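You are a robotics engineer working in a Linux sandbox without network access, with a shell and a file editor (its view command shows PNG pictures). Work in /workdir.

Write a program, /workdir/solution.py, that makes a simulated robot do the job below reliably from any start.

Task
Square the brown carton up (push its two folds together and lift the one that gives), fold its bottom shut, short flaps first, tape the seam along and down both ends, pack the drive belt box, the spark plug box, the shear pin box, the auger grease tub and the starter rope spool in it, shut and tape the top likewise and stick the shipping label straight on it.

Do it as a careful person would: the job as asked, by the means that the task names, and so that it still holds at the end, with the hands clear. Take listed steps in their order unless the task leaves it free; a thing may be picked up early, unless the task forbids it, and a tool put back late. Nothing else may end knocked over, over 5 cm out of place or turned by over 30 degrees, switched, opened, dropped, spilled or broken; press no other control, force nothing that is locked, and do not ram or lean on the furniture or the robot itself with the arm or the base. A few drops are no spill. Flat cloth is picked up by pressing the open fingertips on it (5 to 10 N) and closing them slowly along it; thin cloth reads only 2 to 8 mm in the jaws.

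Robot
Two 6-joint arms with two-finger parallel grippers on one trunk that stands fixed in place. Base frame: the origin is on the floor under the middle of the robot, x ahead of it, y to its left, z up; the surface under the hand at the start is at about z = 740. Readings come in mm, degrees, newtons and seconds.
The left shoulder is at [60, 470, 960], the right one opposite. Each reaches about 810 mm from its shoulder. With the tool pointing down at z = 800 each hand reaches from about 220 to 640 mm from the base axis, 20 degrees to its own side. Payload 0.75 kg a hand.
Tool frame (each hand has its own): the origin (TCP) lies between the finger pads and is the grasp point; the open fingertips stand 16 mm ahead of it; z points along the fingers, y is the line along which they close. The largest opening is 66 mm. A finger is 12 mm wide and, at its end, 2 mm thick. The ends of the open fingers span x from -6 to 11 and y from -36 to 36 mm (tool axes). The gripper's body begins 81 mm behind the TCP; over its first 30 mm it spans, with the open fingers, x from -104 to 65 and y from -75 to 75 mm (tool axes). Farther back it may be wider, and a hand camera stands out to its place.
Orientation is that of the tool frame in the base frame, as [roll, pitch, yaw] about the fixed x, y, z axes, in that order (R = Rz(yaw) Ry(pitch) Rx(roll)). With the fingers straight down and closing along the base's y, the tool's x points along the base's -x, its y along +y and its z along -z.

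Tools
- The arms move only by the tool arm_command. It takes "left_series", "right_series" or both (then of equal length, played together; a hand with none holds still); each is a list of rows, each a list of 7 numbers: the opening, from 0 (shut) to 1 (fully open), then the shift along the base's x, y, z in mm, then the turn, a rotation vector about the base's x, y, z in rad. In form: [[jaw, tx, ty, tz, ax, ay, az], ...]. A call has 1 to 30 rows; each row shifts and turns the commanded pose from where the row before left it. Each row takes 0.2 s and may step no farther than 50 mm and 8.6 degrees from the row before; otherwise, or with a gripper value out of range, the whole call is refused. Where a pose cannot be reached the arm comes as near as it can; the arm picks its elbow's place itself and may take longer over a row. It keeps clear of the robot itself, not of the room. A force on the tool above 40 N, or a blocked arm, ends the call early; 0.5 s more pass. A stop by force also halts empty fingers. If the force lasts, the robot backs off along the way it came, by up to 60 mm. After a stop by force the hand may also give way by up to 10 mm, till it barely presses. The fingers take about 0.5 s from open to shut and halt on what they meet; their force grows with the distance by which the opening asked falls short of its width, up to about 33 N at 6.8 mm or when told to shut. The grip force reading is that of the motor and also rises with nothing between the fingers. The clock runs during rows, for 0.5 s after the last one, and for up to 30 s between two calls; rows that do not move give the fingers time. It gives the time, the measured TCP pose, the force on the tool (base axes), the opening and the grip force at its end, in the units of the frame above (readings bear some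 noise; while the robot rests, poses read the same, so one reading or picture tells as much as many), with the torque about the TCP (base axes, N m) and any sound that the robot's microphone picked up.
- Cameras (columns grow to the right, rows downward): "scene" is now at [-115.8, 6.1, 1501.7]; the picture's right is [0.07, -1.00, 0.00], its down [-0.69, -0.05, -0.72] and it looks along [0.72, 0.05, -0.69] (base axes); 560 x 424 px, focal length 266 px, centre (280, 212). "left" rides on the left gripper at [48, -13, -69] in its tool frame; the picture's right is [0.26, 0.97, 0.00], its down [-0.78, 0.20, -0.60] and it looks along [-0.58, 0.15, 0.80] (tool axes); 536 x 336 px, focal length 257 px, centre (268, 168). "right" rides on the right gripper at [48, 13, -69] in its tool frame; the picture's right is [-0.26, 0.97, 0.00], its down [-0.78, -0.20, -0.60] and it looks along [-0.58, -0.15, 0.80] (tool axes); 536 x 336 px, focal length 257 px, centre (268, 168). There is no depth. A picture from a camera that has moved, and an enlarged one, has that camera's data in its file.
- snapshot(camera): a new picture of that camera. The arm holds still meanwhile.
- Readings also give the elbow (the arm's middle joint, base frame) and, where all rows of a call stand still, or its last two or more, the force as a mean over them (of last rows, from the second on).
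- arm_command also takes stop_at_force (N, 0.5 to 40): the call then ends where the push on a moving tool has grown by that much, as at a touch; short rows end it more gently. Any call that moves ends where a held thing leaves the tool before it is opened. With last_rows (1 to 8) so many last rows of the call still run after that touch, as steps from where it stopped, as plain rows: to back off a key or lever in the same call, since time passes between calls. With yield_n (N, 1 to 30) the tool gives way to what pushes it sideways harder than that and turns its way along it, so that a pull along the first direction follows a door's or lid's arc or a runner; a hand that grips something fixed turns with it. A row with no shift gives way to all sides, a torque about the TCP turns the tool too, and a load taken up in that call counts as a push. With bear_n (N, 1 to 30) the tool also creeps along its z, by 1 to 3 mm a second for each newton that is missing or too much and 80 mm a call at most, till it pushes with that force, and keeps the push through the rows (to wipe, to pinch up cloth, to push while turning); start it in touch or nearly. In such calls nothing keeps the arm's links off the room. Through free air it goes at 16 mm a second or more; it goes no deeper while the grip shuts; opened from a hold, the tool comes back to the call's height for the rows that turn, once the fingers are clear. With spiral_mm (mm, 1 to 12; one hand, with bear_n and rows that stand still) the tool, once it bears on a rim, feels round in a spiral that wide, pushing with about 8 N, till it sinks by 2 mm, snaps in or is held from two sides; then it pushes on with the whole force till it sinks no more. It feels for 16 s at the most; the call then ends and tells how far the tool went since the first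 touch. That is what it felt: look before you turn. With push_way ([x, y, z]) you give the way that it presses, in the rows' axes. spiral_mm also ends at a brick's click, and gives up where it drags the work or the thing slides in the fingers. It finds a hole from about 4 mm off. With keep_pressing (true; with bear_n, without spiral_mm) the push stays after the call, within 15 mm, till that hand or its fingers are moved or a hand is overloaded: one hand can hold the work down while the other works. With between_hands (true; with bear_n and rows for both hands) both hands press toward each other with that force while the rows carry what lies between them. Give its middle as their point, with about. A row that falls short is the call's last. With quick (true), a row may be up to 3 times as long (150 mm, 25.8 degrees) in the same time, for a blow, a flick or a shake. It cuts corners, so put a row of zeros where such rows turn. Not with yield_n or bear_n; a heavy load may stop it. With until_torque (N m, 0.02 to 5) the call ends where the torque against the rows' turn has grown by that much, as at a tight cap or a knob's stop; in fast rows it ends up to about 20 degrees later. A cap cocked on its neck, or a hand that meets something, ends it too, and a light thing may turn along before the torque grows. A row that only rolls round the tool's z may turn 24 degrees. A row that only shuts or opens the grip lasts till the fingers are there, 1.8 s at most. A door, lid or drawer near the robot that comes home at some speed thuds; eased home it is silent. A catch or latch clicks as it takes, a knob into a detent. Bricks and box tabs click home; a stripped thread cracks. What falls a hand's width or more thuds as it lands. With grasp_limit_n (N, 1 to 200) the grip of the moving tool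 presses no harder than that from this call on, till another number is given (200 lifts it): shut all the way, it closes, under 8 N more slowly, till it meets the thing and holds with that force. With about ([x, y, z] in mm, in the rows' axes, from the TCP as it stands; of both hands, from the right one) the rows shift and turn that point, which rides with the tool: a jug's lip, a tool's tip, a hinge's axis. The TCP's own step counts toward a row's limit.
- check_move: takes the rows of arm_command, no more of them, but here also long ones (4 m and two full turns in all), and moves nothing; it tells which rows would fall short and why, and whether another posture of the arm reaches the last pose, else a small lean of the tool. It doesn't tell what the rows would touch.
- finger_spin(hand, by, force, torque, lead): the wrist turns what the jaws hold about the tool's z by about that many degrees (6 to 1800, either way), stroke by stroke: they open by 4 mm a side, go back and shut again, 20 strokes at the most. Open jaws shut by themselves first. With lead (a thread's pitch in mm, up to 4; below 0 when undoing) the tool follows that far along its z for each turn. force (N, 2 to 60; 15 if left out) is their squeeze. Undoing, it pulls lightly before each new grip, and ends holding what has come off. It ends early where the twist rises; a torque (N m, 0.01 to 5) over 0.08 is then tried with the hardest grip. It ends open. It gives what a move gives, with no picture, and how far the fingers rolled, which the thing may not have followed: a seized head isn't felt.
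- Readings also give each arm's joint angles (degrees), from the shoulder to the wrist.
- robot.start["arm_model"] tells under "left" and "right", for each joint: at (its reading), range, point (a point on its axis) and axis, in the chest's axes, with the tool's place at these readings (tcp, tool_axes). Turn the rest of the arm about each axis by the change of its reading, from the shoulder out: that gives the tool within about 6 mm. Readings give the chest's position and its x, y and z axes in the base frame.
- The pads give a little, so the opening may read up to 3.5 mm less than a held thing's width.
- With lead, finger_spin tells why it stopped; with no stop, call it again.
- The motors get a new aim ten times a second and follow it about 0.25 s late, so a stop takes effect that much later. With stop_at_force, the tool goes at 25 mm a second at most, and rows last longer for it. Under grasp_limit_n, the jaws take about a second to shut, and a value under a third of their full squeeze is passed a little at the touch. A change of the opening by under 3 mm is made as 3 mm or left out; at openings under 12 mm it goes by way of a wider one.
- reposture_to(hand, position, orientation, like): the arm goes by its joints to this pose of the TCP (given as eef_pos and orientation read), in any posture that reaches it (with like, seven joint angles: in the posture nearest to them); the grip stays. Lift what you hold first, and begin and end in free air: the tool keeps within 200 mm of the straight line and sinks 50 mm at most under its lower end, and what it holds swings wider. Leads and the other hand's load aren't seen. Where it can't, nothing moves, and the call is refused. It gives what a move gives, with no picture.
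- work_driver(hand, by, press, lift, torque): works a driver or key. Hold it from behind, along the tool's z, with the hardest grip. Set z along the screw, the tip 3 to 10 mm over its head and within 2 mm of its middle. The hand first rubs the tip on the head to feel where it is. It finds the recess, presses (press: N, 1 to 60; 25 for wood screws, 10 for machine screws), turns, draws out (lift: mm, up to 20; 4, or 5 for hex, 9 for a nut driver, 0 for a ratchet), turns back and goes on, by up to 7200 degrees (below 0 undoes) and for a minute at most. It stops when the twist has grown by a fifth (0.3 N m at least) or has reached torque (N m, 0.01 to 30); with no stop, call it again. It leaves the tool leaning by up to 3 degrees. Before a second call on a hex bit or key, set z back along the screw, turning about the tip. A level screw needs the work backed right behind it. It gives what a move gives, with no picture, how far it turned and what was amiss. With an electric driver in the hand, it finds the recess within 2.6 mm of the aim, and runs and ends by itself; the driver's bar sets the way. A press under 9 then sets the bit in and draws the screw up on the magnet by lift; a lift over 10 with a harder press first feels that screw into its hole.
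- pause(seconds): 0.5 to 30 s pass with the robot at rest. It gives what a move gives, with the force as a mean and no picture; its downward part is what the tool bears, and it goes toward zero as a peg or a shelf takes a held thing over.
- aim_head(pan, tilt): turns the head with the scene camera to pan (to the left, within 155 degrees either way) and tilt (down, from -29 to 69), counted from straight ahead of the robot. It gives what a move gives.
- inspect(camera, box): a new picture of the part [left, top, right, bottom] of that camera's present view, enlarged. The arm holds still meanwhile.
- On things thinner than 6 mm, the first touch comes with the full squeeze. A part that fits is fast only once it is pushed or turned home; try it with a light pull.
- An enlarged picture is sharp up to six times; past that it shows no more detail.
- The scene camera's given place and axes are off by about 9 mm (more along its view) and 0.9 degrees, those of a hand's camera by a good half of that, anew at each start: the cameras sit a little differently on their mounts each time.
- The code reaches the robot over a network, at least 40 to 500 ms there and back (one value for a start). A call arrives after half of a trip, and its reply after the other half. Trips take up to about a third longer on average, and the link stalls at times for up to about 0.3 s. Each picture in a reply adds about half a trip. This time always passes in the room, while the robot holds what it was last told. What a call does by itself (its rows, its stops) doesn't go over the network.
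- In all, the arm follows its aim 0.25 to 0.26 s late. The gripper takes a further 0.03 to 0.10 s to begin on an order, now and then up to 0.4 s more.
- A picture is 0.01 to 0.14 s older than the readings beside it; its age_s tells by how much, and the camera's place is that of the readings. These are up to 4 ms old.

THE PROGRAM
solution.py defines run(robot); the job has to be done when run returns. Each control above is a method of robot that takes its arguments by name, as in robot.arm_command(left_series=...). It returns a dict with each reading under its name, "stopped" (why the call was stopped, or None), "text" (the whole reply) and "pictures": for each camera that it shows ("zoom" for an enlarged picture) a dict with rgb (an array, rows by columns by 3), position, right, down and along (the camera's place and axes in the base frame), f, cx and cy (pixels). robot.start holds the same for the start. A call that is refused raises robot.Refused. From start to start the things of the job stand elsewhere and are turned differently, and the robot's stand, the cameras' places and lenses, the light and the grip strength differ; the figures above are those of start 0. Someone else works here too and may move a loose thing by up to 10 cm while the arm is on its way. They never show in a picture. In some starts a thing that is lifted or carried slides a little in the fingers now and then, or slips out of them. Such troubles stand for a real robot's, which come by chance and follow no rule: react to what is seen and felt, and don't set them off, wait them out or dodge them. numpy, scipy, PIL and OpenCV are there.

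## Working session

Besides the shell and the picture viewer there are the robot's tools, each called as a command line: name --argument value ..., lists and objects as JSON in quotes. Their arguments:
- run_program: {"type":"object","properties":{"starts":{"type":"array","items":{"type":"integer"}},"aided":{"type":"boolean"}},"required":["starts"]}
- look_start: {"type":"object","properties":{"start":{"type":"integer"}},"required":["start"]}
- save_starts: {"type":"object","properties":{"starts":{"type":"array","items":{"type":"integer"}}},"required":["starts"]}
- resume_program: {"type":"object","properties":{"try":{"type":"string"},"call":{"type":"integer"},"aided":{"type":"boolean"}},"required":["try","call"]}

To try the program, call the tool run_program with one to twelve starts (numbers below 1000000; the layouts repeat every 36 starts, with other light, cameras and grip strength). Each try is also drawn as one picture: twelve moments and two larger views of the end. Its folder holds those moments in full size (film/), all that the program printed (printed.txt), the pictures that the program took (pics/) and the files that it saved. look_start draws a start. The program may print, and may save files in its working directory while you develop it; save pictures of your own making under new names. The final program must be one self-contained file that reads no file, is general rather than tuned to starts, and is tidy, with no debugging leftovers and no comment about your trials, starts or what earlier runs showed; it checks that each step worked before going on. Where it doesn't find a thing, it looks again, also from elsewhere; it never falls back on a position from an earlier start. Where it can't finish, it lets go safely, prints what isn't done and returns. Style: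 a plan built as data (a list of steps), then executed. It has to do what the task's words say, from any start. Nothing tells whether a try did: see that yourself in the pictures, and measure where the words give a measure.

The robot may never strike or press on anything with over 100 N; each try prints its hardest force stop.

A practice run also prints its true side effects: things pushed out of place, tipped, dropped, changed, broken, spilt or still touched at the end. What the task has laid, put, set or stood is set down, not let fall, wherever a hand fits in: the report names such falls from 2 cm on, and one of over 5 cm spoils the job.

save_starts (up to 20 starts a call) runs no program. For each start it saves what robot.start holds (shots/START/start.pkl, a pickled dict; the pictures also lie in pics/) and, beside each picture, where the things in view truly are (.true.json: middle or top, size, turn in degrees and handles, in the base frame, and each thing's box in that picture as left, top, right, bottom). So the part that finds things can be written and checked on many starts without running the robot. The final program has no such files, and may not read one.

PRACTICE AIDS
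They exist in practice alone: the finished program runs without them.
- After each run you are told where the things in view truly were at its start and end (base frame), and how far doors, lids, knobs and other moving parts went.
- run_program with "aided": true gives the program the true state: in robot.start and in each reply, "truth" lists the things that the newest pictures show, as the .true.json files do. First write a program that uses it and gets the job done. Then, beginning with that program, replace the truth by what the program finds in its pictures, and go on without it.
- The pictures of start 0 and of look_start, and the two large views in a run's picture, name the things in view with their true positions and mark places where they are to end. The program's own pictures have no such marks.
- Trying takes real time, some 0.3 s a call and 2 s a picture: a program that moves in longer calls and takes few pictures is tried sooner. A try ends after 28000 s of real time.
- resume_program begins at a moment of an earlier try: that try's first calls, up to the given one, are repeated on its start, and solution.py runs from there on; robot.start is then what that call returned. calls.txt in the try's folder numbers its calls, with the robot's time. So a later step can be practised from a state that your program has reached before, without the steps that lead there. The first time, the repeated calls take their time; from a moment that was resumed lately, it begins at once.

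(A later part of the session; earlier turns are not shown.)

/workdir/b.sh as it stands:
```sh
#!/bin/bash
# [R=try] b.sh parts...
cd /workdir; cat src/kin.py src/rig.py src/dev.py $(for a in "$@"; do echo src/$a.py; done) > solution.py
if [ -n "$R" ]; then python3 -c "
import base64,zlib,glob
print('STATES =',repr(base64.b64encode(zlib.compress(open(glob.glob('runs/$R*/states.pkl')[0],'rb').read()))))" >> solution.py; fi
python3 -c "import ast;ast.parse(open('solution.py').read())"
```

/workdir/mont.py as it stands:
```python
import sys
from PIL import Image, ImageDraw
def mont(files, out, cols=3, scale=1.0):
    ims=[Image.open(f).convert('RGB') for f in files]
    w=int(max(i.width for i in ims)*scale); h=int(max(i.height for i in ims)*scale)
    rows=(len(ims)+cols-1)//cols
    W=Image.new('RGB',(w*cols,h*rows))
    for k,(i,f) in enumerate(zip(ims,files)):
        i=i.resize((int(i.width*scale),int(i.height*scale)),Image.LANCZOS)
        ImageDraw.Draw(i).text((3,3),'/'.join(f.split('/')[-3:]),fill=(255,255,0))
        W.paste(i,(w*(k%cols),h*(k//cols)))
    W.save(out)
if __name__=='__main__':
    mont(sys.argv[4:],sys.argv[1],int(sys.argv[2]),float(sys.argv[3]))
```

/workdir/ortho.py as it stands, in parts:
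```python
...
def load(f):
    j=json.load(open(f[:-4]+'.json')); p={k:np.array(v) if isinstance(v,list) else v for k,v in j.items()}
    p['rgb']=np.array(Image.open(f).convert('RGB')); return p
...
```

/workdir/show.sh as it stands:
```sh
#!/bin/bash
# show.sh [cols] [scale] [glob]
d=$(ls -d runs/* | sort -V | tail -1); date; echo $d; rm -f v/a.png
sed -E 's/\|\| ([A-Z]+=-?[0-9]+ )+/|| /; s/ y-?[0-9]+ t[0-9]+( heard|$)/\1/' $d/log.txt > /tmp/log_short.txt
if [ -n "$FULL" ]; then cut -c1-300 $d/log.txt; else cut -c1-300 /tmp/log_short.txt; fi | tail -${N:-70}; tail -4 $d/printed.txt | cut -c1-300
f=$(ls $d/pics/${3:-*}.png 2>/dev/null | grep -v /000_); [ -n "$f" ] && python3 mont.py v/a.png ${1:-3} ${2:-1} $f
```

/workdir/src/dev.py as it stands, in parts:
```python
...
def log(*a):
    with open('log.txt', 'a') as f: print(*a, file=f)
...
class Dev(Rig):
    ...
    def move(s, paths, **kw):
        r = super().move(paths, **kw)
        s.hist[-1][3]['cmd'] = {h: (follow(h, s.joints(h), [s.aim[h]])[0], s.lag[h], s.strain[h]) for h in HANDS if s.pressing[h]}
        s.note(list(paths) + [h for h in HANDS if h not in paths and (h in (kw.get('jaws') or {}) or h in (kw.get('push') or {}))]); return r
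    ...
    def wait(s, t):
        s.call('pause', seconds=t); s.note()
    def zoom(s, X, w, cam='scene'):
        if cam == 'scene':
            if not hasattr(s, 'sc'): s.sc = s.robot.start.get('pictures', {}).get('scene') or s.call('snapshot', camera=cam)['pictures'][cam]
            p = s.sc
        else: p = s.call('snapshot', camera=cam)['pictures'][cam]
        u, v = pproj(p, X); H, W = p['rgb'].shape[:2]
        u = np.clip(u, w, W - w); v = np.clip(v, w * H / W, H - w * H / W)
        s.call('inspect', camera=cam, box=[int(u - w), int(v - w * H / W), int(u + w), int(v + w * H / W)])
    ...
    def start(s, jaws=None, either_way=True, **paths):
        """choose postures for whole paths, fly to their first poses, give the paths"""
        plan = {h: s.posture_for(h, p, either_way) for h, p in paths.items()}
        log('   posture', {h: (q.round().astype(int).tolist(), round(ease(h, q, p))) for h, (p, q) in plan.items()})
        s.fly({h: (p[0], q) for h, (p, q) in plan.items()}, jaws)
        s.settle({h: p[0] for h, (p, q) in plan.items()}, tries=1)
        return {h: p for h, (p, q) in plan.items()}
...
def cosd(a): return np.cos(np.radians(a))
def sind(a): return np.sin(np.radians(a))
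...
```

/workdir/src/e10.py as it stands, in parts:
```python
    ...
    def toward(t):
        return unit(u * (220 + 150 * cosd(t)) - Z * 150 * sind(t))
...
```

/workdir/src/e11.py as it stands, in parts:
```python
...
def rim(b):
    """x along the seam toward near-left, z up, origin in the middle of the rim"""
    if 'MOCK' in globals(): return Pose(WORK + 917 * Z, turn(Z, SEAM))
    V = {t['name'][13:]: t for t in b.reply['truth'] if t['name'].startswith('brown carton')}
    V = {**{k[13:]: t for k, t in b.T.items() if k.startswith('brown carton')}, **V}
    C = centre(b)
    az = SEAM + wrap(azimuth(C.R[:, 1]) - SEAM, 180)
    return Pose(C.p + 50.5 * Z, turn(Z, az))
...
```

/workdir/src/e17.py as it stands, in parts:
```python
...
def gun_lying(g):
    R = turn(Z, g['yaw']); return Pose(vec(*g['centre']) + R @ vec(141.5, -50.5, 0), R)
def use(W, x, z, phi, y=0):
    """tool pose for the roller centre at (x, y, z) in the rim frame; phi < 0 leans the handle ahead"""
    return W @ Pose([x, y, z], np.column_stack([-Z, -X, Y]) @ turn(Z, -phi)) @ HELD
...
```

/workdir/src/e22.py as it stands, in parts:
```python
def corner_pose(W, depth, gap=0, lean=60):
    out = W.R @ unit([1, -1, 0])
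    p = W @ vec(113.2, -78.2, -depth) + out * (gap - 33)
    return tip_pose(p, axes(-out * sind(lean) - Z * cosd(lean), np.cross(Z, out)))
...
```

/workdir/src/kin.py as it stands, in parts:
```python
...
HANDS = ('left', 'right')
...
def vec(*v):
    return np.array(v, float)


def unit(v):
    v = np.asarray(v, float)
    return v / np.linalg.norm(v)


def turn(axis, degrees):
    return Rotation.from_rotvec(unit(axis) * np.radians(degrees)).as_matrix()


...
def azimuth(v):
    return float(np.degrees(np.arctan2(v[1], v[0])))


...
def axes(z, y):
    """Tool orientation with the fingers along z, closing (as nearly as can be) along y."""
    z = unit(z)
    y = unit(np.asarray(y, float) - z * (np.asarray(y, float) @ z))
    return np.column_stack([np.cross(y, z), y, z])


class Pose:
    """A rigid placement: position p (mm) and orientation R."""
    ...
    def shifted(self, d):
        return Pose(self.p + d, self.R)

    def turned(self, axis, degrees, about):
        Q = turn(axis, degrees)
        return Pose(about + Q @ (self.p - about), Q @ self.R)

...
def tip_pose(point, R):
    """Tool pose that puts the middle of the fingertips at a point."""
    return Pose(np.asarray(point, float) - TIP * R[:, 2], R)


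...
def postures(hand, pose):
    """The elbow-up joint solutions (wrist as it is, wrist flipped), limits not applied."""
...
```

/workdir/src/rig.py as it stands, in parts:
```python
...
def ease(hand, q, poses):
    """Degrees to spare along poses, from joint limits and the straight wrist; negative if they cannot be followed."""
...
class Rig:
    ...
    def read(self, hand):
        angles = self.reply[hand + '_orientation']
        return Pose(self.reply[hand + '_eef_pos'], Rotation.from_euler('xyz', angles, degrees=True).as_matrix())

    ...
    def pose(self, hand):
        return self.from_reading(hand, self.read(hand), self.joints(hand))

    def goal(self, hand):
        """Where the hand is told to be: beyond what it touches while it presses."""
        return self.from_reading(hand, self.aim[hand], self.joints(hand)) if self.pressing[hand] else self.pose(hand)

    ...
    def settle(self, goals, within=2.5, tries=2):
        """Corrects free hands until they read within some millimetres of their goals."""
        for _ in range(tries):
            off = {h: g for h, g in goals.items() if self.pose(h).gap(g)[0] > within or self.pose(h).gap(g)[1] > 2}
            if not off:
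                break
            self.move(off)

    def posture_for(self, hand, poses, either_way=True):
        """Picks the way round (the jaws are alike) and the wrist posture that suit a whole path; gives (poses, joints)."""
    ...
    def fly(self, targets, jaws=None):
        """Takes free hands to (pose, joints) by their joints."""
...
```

View /workdir/v/a.png

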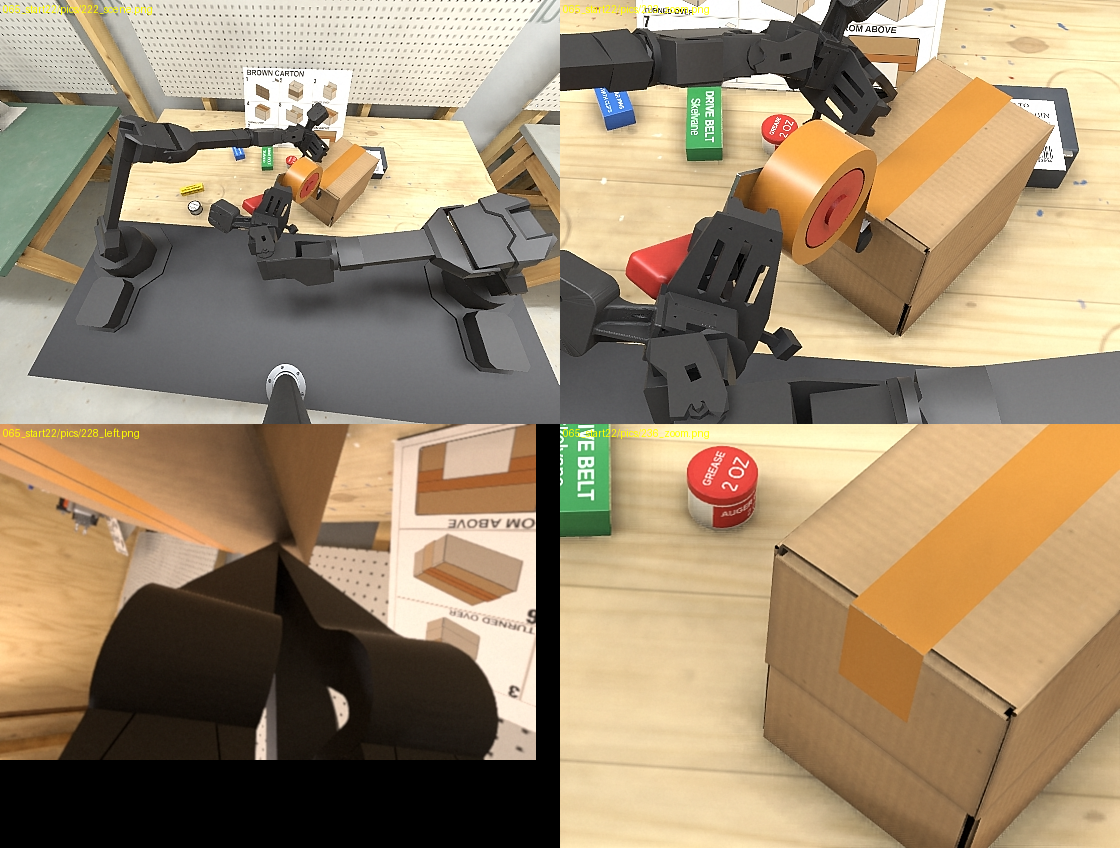

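```bash
cd /workdir; cat > src/e24.py <<'EOF'
def gun_back(b):
    G = gun_lying(dict(centre=[374, -416, 769], yaw=10))
    P = G @ tip_pose(vec(GRIP_A - 141.5, 33.5, 753 - 769), axes(-Z, -Y))
    q5 = postures('right', P)[0][5]
    P = P.turned(Z, max(0, abs(q5) - 167) * np.sign(q5), P.p)
    arc = [P.shifted(P.R[:, 0] * 190 * (1 - cosd(t)) + Z * 190 * sind(t)) for t in (50, 40, 30, 20, 10, 0)]
    b.tag = 'gun home'
    b.start(either_way=False, right=[arc[0].shifted(120 * Z)] + arc)
    b.tag = 'gun down'; b.move({'right': arc[:4]}, step=15)
    b.load['right'] = 2
    b.move({'right': arc[4:]}, step=10)
    b.load['right'] = 0
    b.tag = 'gun free'; b.move({}, jaws={'right': 50}, rest=3)
    b.move({'right': P.shifted(130 * Z)})
def flip(b, W, goal):
    C = Pose(W @ vec(0, 0, -50.5 - 20), W.R); y = W.R[:, 1]
    E = Pose([*goal.p[:2], 817], goal.R @ turn(Y, 180))
    best = None
    for way in (1, -1):
        keys = [(C, 15), (C.shifted(30 * Z), 15), (C.shifted(100 * Z), 0)]
        for t in np.linspace(0, 1, 7)[1:]:
            K = Pose(C.p + t * (goal.p - C.p) * [1, 1, 0] + 100 * Z, W.toward(goal, t).R @ turn(Y, way * 180 * t)); keys.append((K, 0))
        keys += [(E.shifted(40 * Z), -15), (E, -15)]
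        def hand(h, K, tilt, gap=0):
            s = 1 if h == 'right' else -1
            return K @ tip_pose(vec(0, s * (78.2 + gap), 0), axes(-s * Y * cosd(tilt) - Z * sind(tilt), X))
        try:
            plan = {h: b.posture_for(h, [hand(h, C.shifted(50 * Z), 15, 60), hand(h, C, 15, 20)] + [hand(h, *k) for k in keys] + [hand(h, E, -15, 30), hand(h, E.shifted(100 * Z), -15, 90)]) for h in HANDS}
        except Stuck as e:
            log(way, e); continue
        score = min(ease(h, q, p) for h, (p, q) in plan.items()); log(way, score, {h: q.round() for h, (p, q) in plan.items()})
        if best is None or score > best[0]: best = score, plan, keys
    _, plan, keys = best
    P = {h: plan[h][0] for h in HANDS}
    b.tag = 'flip above'; b.fly({h: (p[0], q) for h, (p, q) in plan.items()}, {'left': 66, 'right': 66})
    b.tag = 'flip beside'; b.move({h: P[h][1] for h in HANDS}, step=20); b.settle({h: P[h][1] for h in HANDS})
    b.move({h: P[h][2] for h in HANDS}, step=8)
    squeeze = lambda K: {'left': 9 * K.R[:, 1], 'right': -9 * K.R[:, 1]}
    b.tag = 'squeeze'; b.move({}, push=squeeze(C), rest=3)
    for i, (K, _) in enumerate(keys[1:], 3):
        b.tag = f'flip {i}'
        if b.move({h: P[h][i] for h in HANDS}, step=14, push=squeeze(K)): break
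        if i in (4, 7, 12): b.zoom(K.p, 110)
    b.tag = 'let go'; b.move({h: P[h][-2] for h in HANDS}, step=8)
    b.move({h: P[h][-1] for h in HANDS})
    b.zoom(E.p, 110)
def run(robot):
    global WORK, SEAM
    WORK, SEAM = vec(390, -131, 0), 141
    b = Dev(robot); b.wait(0.5)
    b.load['right'] = 4.5
    if 'MOCK' in globals():
        b.start(either_way=False, right=[use(rim(b), -20, 110, -10, y=150)])
    W = rim(b); log('rim', W.p, azimuth(W.R[:, 0]))
    gun_back(b)
    flip(b, W, Pose([350, -10, 0], turn(Z, 145)))
EOF
R=065 ./b.sh e11 e15 e17 e18 e24; python3 mock.py 22; cat /tmp/mock/log.txt | grep -v '^#'; tail -1 runs/065*/calls.txt
```

```text
Traceback (most recent call last):
  File "/workdir/mock.py", line 58, in <module>
    try: g['run'](r)
         ~~~~~~~~^^^
  File "/workdir/solution.py", line 677, in run
    flip(b, W, Pose([350, -10, 0], turn(Z, 145)))
    ~~~~^^^^^^^^^^^^^^^^^^^^^^^^^^^^^^^^^^^^^^^^^
  File "/workdir/solution.py", line 654, in flip
    _, plan, keys = best
    ^^^^^^^^^^^^^
TypeError: cannot unpack non-iterable NoneType object

gun home {'r.slack': 5}
gun down {'r.slack': 5}
gun free {'r.slack': 8}
time 22 tags 4
   posture {'right': ([42, -23, 88, -2, 76, -13], 50)}
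rim [ 390. -131.  917.] 141.0
   posture {'right': ([9, -5, 101, 0, 84, 170], 5)}
1 the left hand has no posture for [487. -12. 901.]
-1 the left hand has no posture for [487. -12. 901.]
189 301.6 s inspect
```

```bash
cd /workdir; cat > scan6.py <<'EOF'
exec(open('src/kin.py').read()); exec(open('src/rig.py').read())
cosd=lambda a:np.cos(np.radians(a)); sind=lambda a:np.sin(np.radians(a))
def hand(h,K,tilt,gap=0):
    s=1 if h=='right' else -1
    return K@tip_pose(vec(0,s*(78.2+gap),0),axes(-s*Y*cosd(tilt)-Z*sind(tilt),X))
def best(h,poses):
    o=-180
    for way in (poses,[p.turned(p.R[:,2],180,p.p) for p in poses]):
        for q in postures(h,way[0]): o=max(o,ease(h,q,way))
    return o
for m in (135,145,155,165):
  print('m',m)
  for x in (300,340,380):
    row=''
    for y in (-130,-90,-60,-30,0,50,100):
        C=Pose([x,y,846],turn(Z,m))
        r=[best(h,[hand(h,C,25,20),hand(h,C,25),hand(h,C.shifted(100*Z),0)]) for h in HANDS]
        row+=f' {y}:{r[0]:4.0f}/{r[1]:4.0f}'
    print(x,row)
EOF
python3 scan6.py
```

```text
m 135
300  -130:  -1/  13 -90:   9/  20 -60:  13/  26 -30:  16/  32 0:  19/  35 50:  20/  36 100:  17/  33
340  -130:-180/  16 -90:  -5/  23 -60:   4/  28 -30:   9/  32 0:  12/  35 50:  17/  33 100:  14/  30
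380  -130:-180/  20 -90:-180/  27 -60:-180/  32 -30:  -6/  35 0:   2/  34 50:   9/  30 100:  11/  26
m 145
300  -130:  14/  10 -90:  19/  17 -60:  22/  22 -30:  25/  28 0:  27/  33 50:  28/  34 100:  24/  29
340  -130:   7/  15 -90:  13/  21 -60:  17/  26 -30:  20/  31 0:  22/  35 50:  25/  31 100:  22/  26
380  -130:-180/  22 -90:   4/  27 -60:   9/  31 -30:  13/  35 0:  15/  33 50:  19/  28 100:  20/  23
m 155
300  -130:  22/  13 -90:  27/  18 -60:  29/  22 -30:  32/  27 0:  34/  32 50:  35/  33 100:  31/  27
340  -130:  17/  20 -90:  22/  24 -60:  25/  28 -30:  27/  32 0:  29/  35 50:  32/  31 100:  29/  25
380  -130:  11/  27 -90:  16/  31 -60:  19/  32 -30:  22/  35 0:  24/  34 50:  27/  28 100:  27/  23
m 165
300  -130:  29/  20 -90:  32/  23 -60:  35/  27 -30:  37/  30 0:  39/  33 50:  40/  33 100:  36/  28
340  -130:  25/  28 -90:  29/  31 -60:  31/  33 -30:  33/  34 0:  35/  34 50:  38/  32 100:  35/  26
380  -130:  20/  36 -90:  24/  38 -60:  27/  41 -30:  29/  39 0:  31/  36 50:  33/  31 100:  34/  26
```

```bash
cd /workdir; python3 - <<'EOF'
s=open('src/e24.py').read()
s=s.replace("def run(robot):","""def corner_pose(W, c, depth, gap=0, lean=60):
    out = W.R @ unit([*c, 0])
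    p = W @ vec(113.2 * c[0], 78.2 * c[1], -depth) + out * (gap - 33)
    return tip_pose(p, axes(-out * sind(lean) - Z * cosd(lean), np.cross(Z, out)))
def shove(b, h, c, W, goal, depth=70):
    steps = [W.toward(goal, t) for t in np.linspace(0, 1, 9)]
    b.tag = 'corner above'
    P = b.start(jaws={h: 66}, **{h: [corner_pose(W, c, depth - 60, 60, 45), corner_pose(W, c, depth, 30, 45)] + [corner_pose(s, c, depth, 0, 45) for s in steps] + [corner_pose(goal, c, depth, 40, 45), corner_pose(goal, c, depth - 90, 70, 45)]})[h]
    b.tag = 'corner'; b.move({h: P[1]}, step=20); b.settle({h: P[1]})
    b.tag = 'shove'; b.move({h: P[2:-2]}, step=10)
    b.tag = 'corner off'; b.move({h: P[-2:]}, step=20)
def run(robot):""")
s=s.replace("    flip(b, W, Pose([350, -10, 0], turn(Z, 145)))","""    b.move({'left': b.pose('left').shifted(200 * Y - 80 * X)})
    shove(b, 'right', (-1, 1), W, Pose([360, -10, W.p[2]], turn(Z, 156)), 55)
    WORK, SEAM = vec(360, -10, 0), 156
    W = rim(b); log('rim', W.p, azimuth(W.R[:, 0]))
    flip(b, W, Pose([348, 60, 0], turn(Z, 145)))""")
open('src/e24.py','w').write(s)
EOF
R=065 ./b.sh e11 e15 e17 e18 e24; python3 mock.py 22; cat /tmp/mock/log.txt | grep -v '^#'
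```

```text
Traceback (most recent call last):
  File "/workdir/mock.py", line 58, in <module>
    try: g['run'](r)
         ~~~~~~~~^^^
  File "/workdir/solution.py", line 692, in run
    flip(b, W, Pose([348, 60, 0], turn(Z, 145)))
    ~~~~^^^^^^^^^^^^^^^^^^^^^^^^^^^^^^^^^^^^^^^^
  File "/workdir/solution.py", line 654, in flip
    _, plan, keys = best
    ^^^^^^^^^^^^^
TypeError: cannot unpack non-iterable NoneType object

gun home {'r.slack': 5}
gun down {'r.slack': 5}
gun free {'r.slack': 8}
time 38 tags 8
   posture {'right': ([42, -23, 88, -2, 76, -13], 50)}
rim [ 390. -131.  917.] 141.0
   posture {'right': ([9, -5, 101, 0, 84, 170], 5)}
   posture {'right': ([4, 15, 107, 49, 69, 65], 35)}
rim [360. -10. 917.] 156.0
1 the right hand has no posture for [ 298. -150.  901.]
-1 the right hand has no posture for [ 298. -150.  901.]
```

```bash
cd /workdir; cat > scan7.py <<'EOF'
exec(open('src/kin.py').read()); exec(open('src/rig.py').read())
np.set_printoptions(precision=0,suppress=True,linewidth=200)
cosd=lambda a:np.cos(np.radians(a)); sind=lambda a:np.sin(np.radians(a))
def hand(h,K,tilt,gap=0):
    s=1 if h=='right' else -1
    return K@tip_pose(vec(0,s*(78.2+gap),0),axes(-s*Y*cosd(tilt)-Z*sind(tilt),X))
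for x,y,m in ((360,-10,156),(348,60,145),(380,-60,155),(348,100,135)):
    C=Pose([x,y,846],turn(Z,m))
    for h in HANDS:
        print(x,y,m,h,[postures(h,p)[0] for p in (hand(h,C,15,60),hand(h,C,15),hand(h,C.shifted(100*Z),0))])
EOF
python3 scan7.py
```

```text
360 -10 156 left [array([20., 48., 88., 77., 82., 44.]), array([28., 48., 88., 82., 77., 45.]), array([27., 42., 89., 92., 88., 49.])]
360 -10 156 right [array([  42.,   27.,  148.,  155.,   71., -178.]), array([  47.,   29.,  137.,  159.,   62., -175.]), array([  47.,   19.,  140.,  159.,   70., -173.])]
348 60 145 left [array([15., 52., 78., 65., 95., 46.]), array([21., 50., 84., 70., 89., 45.]), array([ 20.,  44.,  84.,  81., 101.,  51.])]
348 60 145 right [array([  70.,   29.,  139., -164.,   63.,  176.]), array([  67.,   32.,  126., -165.,   54.,  175.]), array([  68.,   23.,  129., -166.,   63.,  173.])]
380 -60 155 left [array([25., 54., 74., 78., 81., 53.]), array([31., 55., 73., 82., 76., 54.]), array([31., 49., 74., 93., 85., 57.])]
380 -60 155 right [array([  29.,   27.,  151.,  144.,   73., -179.]), array([  37.,   28.,  141.,  150.,   66., -175.]), array([  36.,   17.,  144.,  150.,   73., -171.])]
348 100 135 left [array([ 13.,  60.,  61.,  59., 108.,  50.]), array([ 19.,  55.,  72.,  62., 100.,  47.]), array([ 18.,  50.,  72.,  75., 112.,  55.])]
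348 100 135 right [array([  82.,   33.,  125., -136.,   58.,  164.]), array([  77.,   37.,  113., -139.,   51.,  160.]), array([  78.,   29.,  116., -142.,   61.,  159.])]
```

```bash
cd /workdir; sed -i 's/Pose(\[348, 60, 0\], turn(Z, 145))/Pose([348, 100, 0], turn(Z, 135))/; s/, 15)/, 22)/g; s/, -15)/, -22)/g; s/C.shifted(50 \* Z), 15, 60/C.shifted(50 * Z), 22, 45/; s/C, 15, 20/C, 22, 20/; s/E, -15, 30/E, -22, 25/; s/E.shifted(100 \* Z), -15, 90/E.shifted(140 * Z), -40, 50/' src/e24.py; grep -n "22" src/e24.py | head -20; R=065 ./b.sh e11 e15 e17 e18 e24; python3 mock.py 22; cat /tmp/mock/log.txt | grep -v '^#'
```

```text
20:        keys = [(C, 22), (C.shifted(30 * Z), 22), (C.shifted(100 * Z), 0)]
23:        keys += [(E.shifted(40 * Z), -22), (E, -22)]
28:            plan = {h: b.posture_for(h, [hand(h, C.shifted(50 * Z), 22, 45), hand(h, C, 22, 20)] + [hand(h, *k) for k in keys] + [hand(h, E, -22, 25), hand(h, E.shifted(140 * Z), -40, 50)]) for h in HANDS}
gun home {'r.slack': 5}
gun down {'r.slack': 5}
gun free {'r.slack': 8}
flip 10 {'l.slack': 14, 'r.stand': 9}
flip 11 {'r.stand': 0}
flip 12 {'r.stand': 0}
let go {'l.slack': 13, 'r.stand': 0}
time 72 tags 22
   posture {'right': ([42, -23, 88, -2, 76, -13], 50)}
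rim [ 390. -131.  917.] 141.0
   posture {'right': ([9, -5, 101, 0, 84, 170], 5)}
   posture {'right': ([4, 15, 107, 49, 69, 65], 35)}
rim [360. -10. 917.] 156.0
1 the right hand has no posture for [ 304. -136.  902.]
-1 13.232331136954627 {'left': array([  23.,   38.,   90.,   72.,   77., -126.]), 'right': array([ 44.,   9., 145., -29., -45.,  13.])}/workdir/solution.py:209: UserWarning: Gimbal lock detected. Setting third angle to zero since it is not possible to uniquely determine all angles.
  self.reply.update({'stopped': None, 'pictures': {}, **getattr(self.robot, name)(**arguments)})
```

```bash
cd /workdir; python3 - <<'EOF'
s=open('src/e24.py').read()
s=s.replace("            s = 1 if h == 'right' else -1\n","            s = 1 if h == 'right' else -1\n            if h == 'right' and tilt < 0: tilt = -42\n")
s=s.replace("keys += [(E.shifted(40 * Z), -22), (E, -22)]","keys += [(E.shifted(70 * Z), -22), (E, -22)]")
open('src/e24.py','w').write(s)
EOF
R=065 ./b.sh e11 e15 e17 e18 e24; python3 mock.py 22 2>/dev/null
```

```text
gun home {'r.slack': 5}
gun down {'r.slack': 5}
gun free {'r.slack': 8}
flip 10 {'l.slack': 14, 'r.stand': 9}
flip 11 {'r.stand': 13}
flip 12 {'r.q4': 21, 'r.stand': 0}
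let go {'l.slack': 13, 'r.q4': 21, 'r.stand': 0}
time 72 tags 22
```

resume_program --try "065_start22" --call 189 --aided true

```text
start 22: the program ran to its end; ended at 370 s after 37 calls; force stops 0; side effects: none; picture: runs/066_start22/film.png
truly, at the start (base frame, mm): drive belt box middle [562.0, 139.0, 753.0], turned -174.0 degrees; brown carton inside top [325.0, 70.0, 818.0], turned -90.0 degrees; spark plug box middle [374.0, 417.0, 752.0], turned 113.0 degrees; shear pin box middle [587.0, 270.0, 754.0], turned -155.0 degrees; auger grease tub middle [540.0, 34.0, 758.0], turned -16.0 degrees; starter rope spool middle [289.0, 379.0, 755.0], turned -103.0 degrees; shipping label middle [515.0, -275.0, 815.0], turned -90.0 degrees; brown carton back bottom flap middle [281.0, -80.0, 751.0], turned to 0.0 degrees (shut 90.0, open 0.0); brown carton back wall middle [370.0, -80.0, 751.0], turned to 178.0 degrees (shut 90.0, open 0.0); brown carton front bottom flap middle [281.0, 70.0, 742.0], turned to 0.0 degrees (shut 90.0, open 0.0); brown carton left bottom flap middle [285.0, 105.0, 748.0], turned to 0.0 degrees (shut 90.0, open 0.0); brown carton back top flap middle [459.0, -80.0, 751.0], turned to 0.0 degrees (shut 90.0, open 0.0); brown carton left wall middle [370.0, 105.0, 748.0], turned to 2.0 degrees (shut 90.0, open 0.0); brown carton front top flap middle [459.0, 70.0, 742.0], turned to 0.0 degrees (shut 90.0, open 0.0); brown carton left top flap middle [455.0, 105.0, 748.0], turned to 0.0 degrees (shut 90.0, open 0.0); label feeder middle [541.0, -275.0, 777.0], turned -90.0 degrees
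truly, at the end (base frame, mm): brown carton middle [421.0, 148.0, 853.0], turned -132.0 degrees; brown carton inside top [337.0, 121.0, 854.0], turned -132.0 degrees; spark plug box middle [374.0, 417.0, 752.0], turned 113.0 degrees; shear pin box middle [587.0, 270.0, 754.0], turned -155.0 degrees; starter rope spool middle [289.0, 379.0, 755.0], turned -103.0 degrees; shipping label middle [515.0, -275.0, 815.0], turned -90.0 degrees; brown carton back wall middle [318.0, 34.0, 854.0], turned to 90.6 degrees (shut 90.0, open 0.0); brown carton left wall middle [370.0, 92.0, 965.0], turned to 89.4 degrees (shut 90.0, open 0.0); brown carton left bottom flap middle [336.0, 123.0, 927.0], turned to 89.9 degrees (shut 90.0, open 0.0); brown carton back bottom flap middle [306.0, 96.0, 853.0], turned to 89.4 degrees (shut 90.0, open 0.0); brown carton front bottom flap middle [358.0, 153.0, 854.0], turned to 90.2 degrees (shut 90.0, open 0.0); brown carton left top flap middle [433.0, 34.0, 965.0], turned to 0.0 degrees (shut 90.0, open 0.0); brown carton front top flap middle [487.0, 88.0, 853.0], turned to 0.7 degrees (shut 90.0, open 0.0); brown carton back top flap middle [384.0, -26.0, 854.0], turned to 0.2 degrees (shut 90.0, open 0.0); brown carton right wall middle [369.0, 90.0, 742.0], turned to 89.4 degrees (shut 90.0, open 0.0); brown carton right top flap middle [432.0, 33.0, 743.0], turned to 1.3 degrees (shut 90.0, open 0.0)
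truly, parts that move: brown carton back bottom flap turns from 90 (shut) to 0 (open) degrees: 0 at the start, 0 to 89.8 on the way, 89.4 at the end; brown carton back wall turns from 90 (shut) to 0 (open) degrees: 178 at the start, 90.6 to 178 on the way, 90.6 at the end; brown carton front bottom flap turns from 90 (shut) to 0 (open) degrees: 0 at the start, 0 to 90.3 on the way, 90.2 at the end; brown carton left bottom flap turns from 90 (shut) to 0 (open) degrees: 0 at the start, 0 to 89.9 on the way, 89.9 at the end; brown carton back top flap turns from 90 (shut) to 0 (open) degrees: 0 at the start, 0 to 0.4 on the way, 0.2 at the end; brown carton left wall turns from 90 (shut) to 0 (open) degrees: 2 at the start, 2 to 89.4 on the way, 89.4 at the end; brown carton front top flap turns from 90 (shut) to 0 (open) degrees: 0 at the start, 0 to 1 on the way, 0.7 at the end; brown carton left top flap turns from 90 (shut) to 0 (open) degrees: 0 at the start, 0 to 0 on the way, 0 at the end
```

```bash
cd /workdir; FULL=1 ./show.sh 2 1 '*zoom'
```

```text
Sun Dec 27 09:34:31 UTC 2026
runs/066_start22
state of 301.5
#0 t302 start || BBF=90 FBF=90 RBF=90 RW=89 car 438 -72 866 y141 t90 gun 293 -249 1178 y-23 t92
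#1 t303 start
rim [ 389.7 -131.5  916.5] 141.51980175165698
   posture {'right': ([9, -5, 101, 0, 84, 170], 5)}
#3 t311 gun home |r 388 -422 1033 e 1 -2 -2 F 0 0 -2 w22 || BBF=90 FBF=90 RBF=90 RW=89 car 438 -72 866 y141 t90 gun 423 -388 988 y22 t54
#4 t312 gun home |r 387 -420 1034 e 0 0 -1 F 6 1 -2 w22 || BBF=90 FBF=90 RBF=90 RW=89 car 438 -72 866 y141 t90 gun 424 -386 990 y21 t52
#5 t316 gun down |r 331 -439 838 e -3 0 4 F 0 0 1 w22 || BBF=90 FBF=90 RBF=90 RW=89 car 438 -72 866 y141 t90 gun 382 -402 820 y20 t21
#6 t318 gun down |r 320 -441 768 e -3 1 -1 F 0 1 2 w22 || BBF=90 FBF=90 RBF=90 RW=89 car 438 -72 866 y141 t90 gun 370 -407 769 y19 t1
#7 t321 gun free |r 320 -442 768 e 0 0 0 F 0 1 2 w50 || BBF=90 FBF=90 RBF=90 RW=89 car 438 -72 866 y141 t90 gun 370 -407 769 y19 t0
#8 t322 gun free |r 325 -443 899 e 2 -1 0 F 0 1 -3 w50
#9 t324 gun free |l 357 186 1004 e 0 -2 10 F 4 -4 -1 w0
   posture {'right': ([4, 15, 107, 49, 69, 65], 35)}
#10 t329 corner above |r 433 -301 925 e -1 0 -7 F -5 0 1 w66
#11 t330 corner above |r 434 -300 932 e 0 1 -1 F -1 -1 -2 w66
#12 t331 corner |r 429 -272 874 e -2 0 2 F 1 -1 2 w66
#13 t336 shove |r 425 -110 869 e 1 -3 -4 F -5 -3 2 w66 || BBF=90 FBF=90 RBF=90 RW=89 car 393 65 866 y156 t90
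#14 t338 corner off |r 450 -170 962 e 1 2 -1 F 0 1 -2 w66
rim [361.7  -4.9 916.5] 156.5014343240479
1 the right hand has no posture for [ 307. -132.  902.]
-1 12.748768921124196 {'left': array([  23.,   38.,   91.,   72.,   77., -126.]), 'right': array([ 44.,  10., 144., -30., -44.,  14.])}
#16 t344 flip above |l 416 122 897 e -1 0 -5 F -5 2 2 w66 |r 307 -131 903 e 0 1 1 F 2 1 -4 w66
#17 t346 flip beside |l 407 99 852 e 0 0 0 F -4 3 1 w66 |r 316 -110 849 e -1 -1 -3 F -1 -2 3 w66
#18 t346 flip beside |r 317 -108 850 e 0 0 -2 F -1 -2 -4 w66
#19 t348 flip beside |l 399 81 851 e 1 0 -1 F -3 2 1 w66 |r 324 -91 853 e 0 0 1 F -2 -4 2 w66 || BBF=90 FBF=90 RBF=90 RW=89 car 394 67 866 y156 t90
#20 t349 squeeze |l 399 79 851 e -1 -2 0 F 2 9 1 w66 |r 325 -88 856 e 1 3 3 F -4 -10 0 w66 || BBF=90 FBF=90 RBF=90 RW=89 car 395 70 866 y156 t90
#21 t350 flip 3 |l 397 79 879 e -1 -1 -3 F 9 5 -2 w66 |r 325 -88 883 e 1 3 1 F -1 -5 -4 w66 || BBF=90 FBF=90 RBF=90 RW=89 car 395 70 867 y156 t90
#22 t352 flip 4 |l 397 78 946 e -2 -4 0 F 3 4 1 w66 |r 328 -88 946 e 3 3 0 F -2 -4 1 w66 || BBF=90 FBF=90 RBF=90 RW=89 car 398 73 933 y157 t96
#25 t354 flip 5 |l 400 93 947 e -2 -4 1 F -3 7 2 w66 |r 319 -68 945 e 2 4 -1 F -5 -8 2 w66 || BBF=90 FBF=90 RBF=90 RW=89 car 382 100 941 y158 t95
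#26 t356 flip 6 |l 404 107 944 e -1 -4 -2 F -2 7 0 w66 |r 310 -47 949 e 1 4 3 F -6 -8 3 w66 || BBF=90 FBF=90 RBF=90 RW=89 car 374 118 942 y148 t88
#27 t358 flip 7 |l 407 124 944 e -1 -2 -2 F -1 8 -1 w66 |r 304 -27 949 e 2 3 3 F -6 -10 3 w66 || BBF=90 FBF=90 RBF=90 RW=89 car 367 136 954 y140 t88
#29 t359 flip 8 |l 411 139 946 e 1 -1 0 F -2 9 0 w66 |r 299 -8 945 e 4 1 -1 F -6 -11 2 w66 || BBF=90 FBF=90 LBF=90 LW=89 RBF=90 RW=89 car 372 147 981 y-39 t96
#30 t361 flip 9 |l 414 152 948 e 1 -1 2 F -1 8 2 w65 |r 289 14 941 e 1 2 -5 F -7 -10 0 w66 || BBF=90 FBF=90 LBF=90 LW=89 RBF=90 RW=89 car 384 149 1002 y-42 t104
#31 t363 flip 10 |l 416 165 948 e 1 -1 2 F 0 8 2 w66 |r 284 35 941 e 2 2 -5 F -6 -11 1 w66 || BBF=89 FBF=90 LBF=90 LW=89 RBF=90 RW=89 car 422 139 983 y-38 t108
#32 t365 flip 11 |l 416 168 893 e 2 3 0 F 13 5 -2 w66 |r 286 36 894 e 2 0 -3 F -7 -11 -1 w66 || BBF=89 FBF=90 LBF=90 LW=89 RBF=90 car 419 155 864 y65 t93
   TEXT right hand out of reach, approached as far as the arm can: row 5 (row 5: the arm would meet the robot's body; short by 8.0 mm and 0.0 degrees)
#33 t366 flip 12 |l 414 168 826 e 1 2 3 F 3 11 2 w66 |r 287 34 836 e 3 -2 8 F -9 -9 5 w66 || BBF=89 FBF=90 LBF=90 LW=89 RBF=90 RW=89 car 420 148 858 y48 t91
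#35 t368 let go |l 430 183 825 e -1 0 2 F -7 2 1 w66 |r 271 20 839 e 4 1 11 F 4 5 0 w66 || BBF=89 FBF=90 LBF=90 LW=89 RBF=90 RW=89 car 421 148 853 y-132 t89
#36 t370 let go |l 450 197 963 e 3 -2 -4 F 0 0 -2 w66 |r 247 1 961 e -2 0 -6 F 1 0 -2 w66 || BBF=89 FBF=90 LBF=90 LW=89 RBF=90 car 421 148 853 y-132 t89
```

View /workdir/v/a.png

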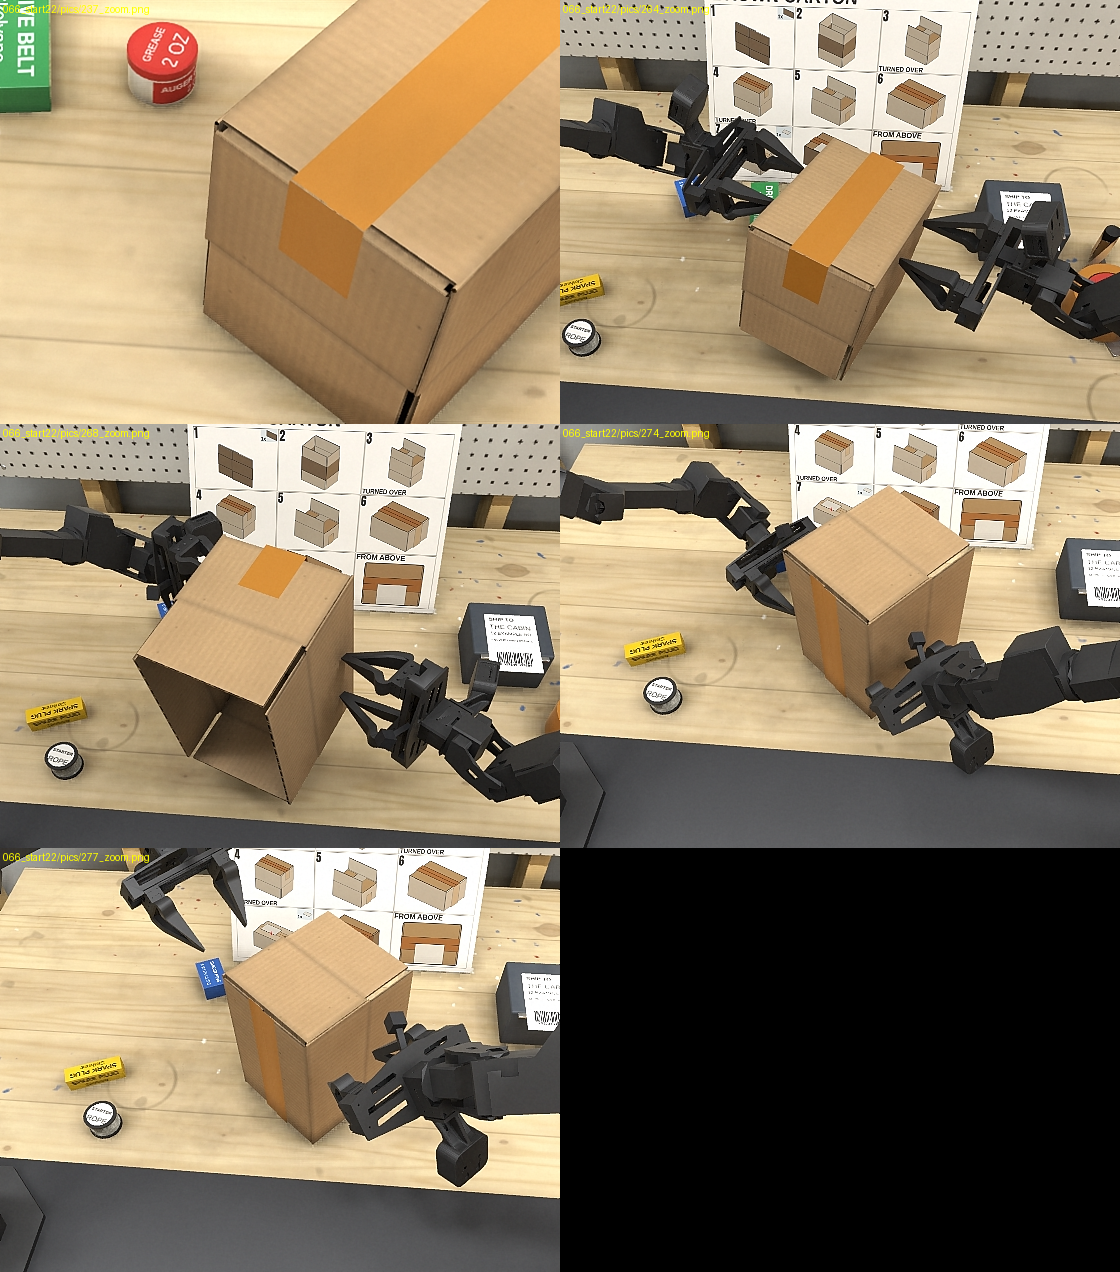

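```bash
cd /workdir; cat > src/e25.py <<'EOF'
def flip(b, W, goal, depth=92):
    C = Pose(W @ vec(0, 0, -depth), W.R)
    E = Pose([*goal.p[:2], 746 + depth], goal.R); lift = 740 + 185
    keys = [(C, 0, 28), (C.shifted(20 * Z), 0, 28), (Pose([*C.p[:2], lift - 30], C.R), 0, 15)]
    for t in np.linspace(0, 1, 7)[1:]:
        K = C.toward(E, t); keys.append((Pose([*K.p[:2], lift], K.R), 180 * t, 15 * cosd(180 * t)))
    keys += [(E.shifted(30 * Z), 180, -28), (E, 180, -28)]
    def left(K, roll, tilt, gap=0, way=1):
        return K @ Pose(0 * Z, turn(Y, way * roll)) @ tip_pose(vec(0, -78.2 - 3 - gap, 0), axes(Y * cosd(tilt) - Z * sind(tilt), X))
    def right(K, roll, tilt, gap=0, way=1):
        return K @ tip_pose(vec(0, 78.2 + 3 + gap, 0), axes(-Y * cosd(28) - Z * sind(28), X))
    best = None
    for way in (1, -1):
        path = lambda f: [f(C.shifted(50 * Z), 0, 28, 45, way), f(C, 0, 28, 20, way)] + [f(*k, 0, way) for k in keys] + [f(E, 180, -28, 25, way), f(E.shifted(120 * Z), 180, -28, 45, way)]
        try: plan = {'left': b.posture_for('left', path(left)), 'right': b.posture_for('right', path(right), False)}
        except Stuck as e:
            log(way, e); continue
        score = [ease(h, q, p) for h, (p, q) in plan.items()]; log(way, score, {h: q.round() for h, (p, q) in plan.items()}, plan['right'][0][0].R[:, 0])
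        if best is None or score[0] > best[0]: best = score[0], plan
    _, plan = best
    P = {h: plan[h][0] for h in HANDS}
    b.tag = 'flip above'; b.fly({h: (p[0], q) for h, (p, q) in plan.items()}, {'left': 66, 'right': 0})
    b.tag = 'flip beside'; b.move({h: P[h][1] for h in HANDS}, step=20); b.settle({h: P[h][1] for h in HANDS})
    b.move({h: P[h][2] for h in HANDS}, step=8)
    squeeze = lambda K: {'left': 11 * K.R[:, 1], 'right': -11 * K.R[:, 1]}
    b.tag = 'squeeze'; b.move({}, push=squeeze(C), rest=3)
    for i, (K, _, _) in enumerate(keys[1:], 3):
        b.tag = f'flip {i}'
        if b.move({h: P[h][i] for h in HANDS}, step=14, push=squeeze(K)): break
        if i in (4, 7, 12): b.zoom(K.p, 110)
    b.tag = 'let go'; b.move({h: P[h][-2] for h in HANDS}, step=8)
    b.move({h: P[h][-1] for h in HANDS})
    b.zoom(E.p, 110)
def run(robot):
    global WORK, SEAM
    WORK, SEAM = vec(360, -10, 0), 156
    b = Dev(robot); b.wait(0.5)
    W = rim(b); log('rim', W.p, azimuth(W.R[:, 0]))
    flip(b, W, Pose([348, 100, 0], turn(Z, 135)))
EOF
R=066 ./b.sh e11 e25; python3 mock.py 22 2>/dev/null;  cat /tmp/mock/log.txt | grep -v '^#'; sed -n 202,205p runs/066*/calls.txt
```

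```text
flip beside {'r.stand': 21}
flip 5 {'r.q4': 22}
flip 6 {'r.q4': 20}
flip 7 {'r.q4': 19}
flip 8 {'r.q4': 20}
flip 9 {'r.q4': 22}
flip 11 {'r.stand': 18}
flip 12 {'r.stand': 0}
let go {'r.stand': 0}
time 34 tags 14
rim [360. -10. 917.] 156.0
1 [17.463283979509924, np.float64(11.548786423860946)] {'left': array([24., 38., 90., 67., 73., 56.]), 'right': array([ 45.,  10., 144., -31., -38.,  15.])} [-0.2 -0.4 -0.9]
-1 [18.88966423390383, np.float64(11.548786423860946)] {'left': array([  24.,   38.,   90.,   67.,   73., -124.]), 'right': array([ 45.,  10., 144., -31., -38.,  15.])} [-0.2 -0.4 -0.9]
202 335.8 s arm_command
203 337.9 s arm_command
204 341.2 s reposture_to
205 344.3 s arm_command
```

```bash
cd /workdir; sed -i 's/depth=92/depth=100/; s/Pose(\[348, 100, 0\]/Pose([362, 100, 0]/' src/e25.py; R=066 ./b.sh e11 e25; python3 mock.py 22 2>/dev/null | grep stand
```

```text
flip beside {'r.stand': 17}
squeeze {'r.stand': 23}
flip 12 {'r.stand': 9}
let go {'r.stand': 1}
```

resume_program --try "066_start22" --call 203 --aided true

```text
start 22: the program ran to its end; ended at 372 s after 24 calls; force stops 2, the hardest at 43 N; side effects: none; picture: runs/067_start22/film.png
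truly, at the start (base frame, mm): drive belt box middle [562.0, 139.0, 753.0], turned -174.0 degrees; brown carton inside top [325.0, 70.0, 818.0], turned -90.0 degrees; spark plug box middle [374.0, 417.0, 752.0], turned 113.0 degrees; shear pin box middle [587.0, 270.0, 754.0], turned -155.0 degrees; auger grease tub middle [540.0, 34.0, 758.0], turned -16.0 degrees; starter rope spool middle [289.0, 379.0, 755.0], turned -103.0 degrees; shipping label middle [515.0, -275.0, 815.0], turned -90.0 degrees; brown carton back bottom flap middle [281.0, -80.0, 751.0], turned to 0.0 degrees (shut 90.0, open 0.0); brown carton back wall middle [370.0, -80.0, 751.0], turned to 178.0 degrees (shut 90.0, open 0.0); brown carton front bottom flap middle [281.0, 70.0, 742.0], turned to 0.0 degrees (shut 90.0, open 0.0); brown carton left bottom flap middle [285.0, 105.0, 748.0], turned to 0.0 degrees (shut 90.0, open 0.0); brown carton back top flap middle [459.0, -80.0, 751.0], turned to 0.0 degrees (shut 90.0, open 0.0); brown carton left wall middle [370.0, 105.0, 748.0], turned to 2.0 degrees (shut 90.0, open 0.0); brown carton front top flap middle [459.0, 70.0, 742.0], turned to 0.0 degrees (shut 90.0, open 0.0); brown carton left top flap middle [455.0, 105.0, 748.0], turned to 0.0 degrees (shut 90.0, open 0.0); label feeder middle [541.0, -275.0, 777.0], turned -90.0 degrees
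truly, at the end (base frame, mm): brown carton middle [376.0, 226.0, 866.0], turned 138.0 degrees; drive belt box middle [562.0, 139.0, 753.0], turned -174.0 degrees; brown carton inside top [324.0, 169.0, 911.0], turned 138.0 degrees; spark plug box middle [374.0, 417.0, 752.0], turned 113.0 degrees; shear pin box middle [587.0, 270.0, 754.0], turned -155.0 degrees; auger grease tub middle [540.0, 34.0, 758.0], turned -16.0 degrees; starter rope spool middle [289.0, 379.0, 755.0], turned -103.0 degrees; shipping label middle [515.0, -275.0, 815.0], turned -90.0 degrees; brown carton front bottom flap middle [350.0, 197.0, 917.0], turned to 90.2 degrees (shut 90.0, open 0.0); brown carton left bottom flap middle [378.0, 120.0, 913.0], turned to 89.9 degrees (shut 90.0, open 0.0); brown carton back bottom flap middle [297.0, 141.0, 917.0], turned to 89.4 degrees (shut 90.0, open 0.0); brown carton back wall middle [271.0, 113.0, 866.0], turned to 90.6 degrees (shut 90.0, open 0.0); brown carton left wall middle [406.0, 94.0, 866.0], turned to 89.4 degrees (shut 90.0, open 0.0); brown carton right bottom flap middle [269.0, 219.0, 913.0], turned to 89.9 degrees (shut 90.0, open 0.0); brown carton back top flap middle [272.0, 113.0, 778.0], turned to 0.9 degrees (shut 90.0, open 0.0); brown carton right wall middle [241.0, 244.0, 866.0], turned to 89.4 degrees (shut 90.0, open 0.0)
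truly, parts that move: brown carton back bottom flap turns from 90 (shut) to 0 (open) degrees: 0 at the start, 0 to 89.6 on the way, 89.4 at the end; brown carton back wall turns from 90 (shut) to 0 (open) degrees: 178 at the start, 90.6 to 178 on the way, 90.6 at the end; brown carton front bottom flap turns from 90 (shut) to 0 (open) degrees: 0 at the start, 0 to 90.2 on the way, 90.2 at the end; brown carton left bottom flap turns from 90 (shut) to 0 (open) degrees: 0 at the start, 0 to 89.9 on the way, 89.9 at the end; brown carton back top flap turns from 90 (shut) to 0 (open) degrees: 0 at the start, 0 to 2.8 on the way, 0.9 at the end; brown carton left wall turns from 90 (shut) to 0 (open) degrees: 2 at the start, 2 to 89.4 on the way, 89.4 at the end; brown carton front top flap turns from 90 (shut) to 0 (open) degrees: 0 at the start, 0 to 0.7 on the way, 0.7 at the end; brown carton left top flap turns from 90 (shut) to 0 (open) degrees: 0 at the start, 0 to 0 on the way, 0 at the end
```

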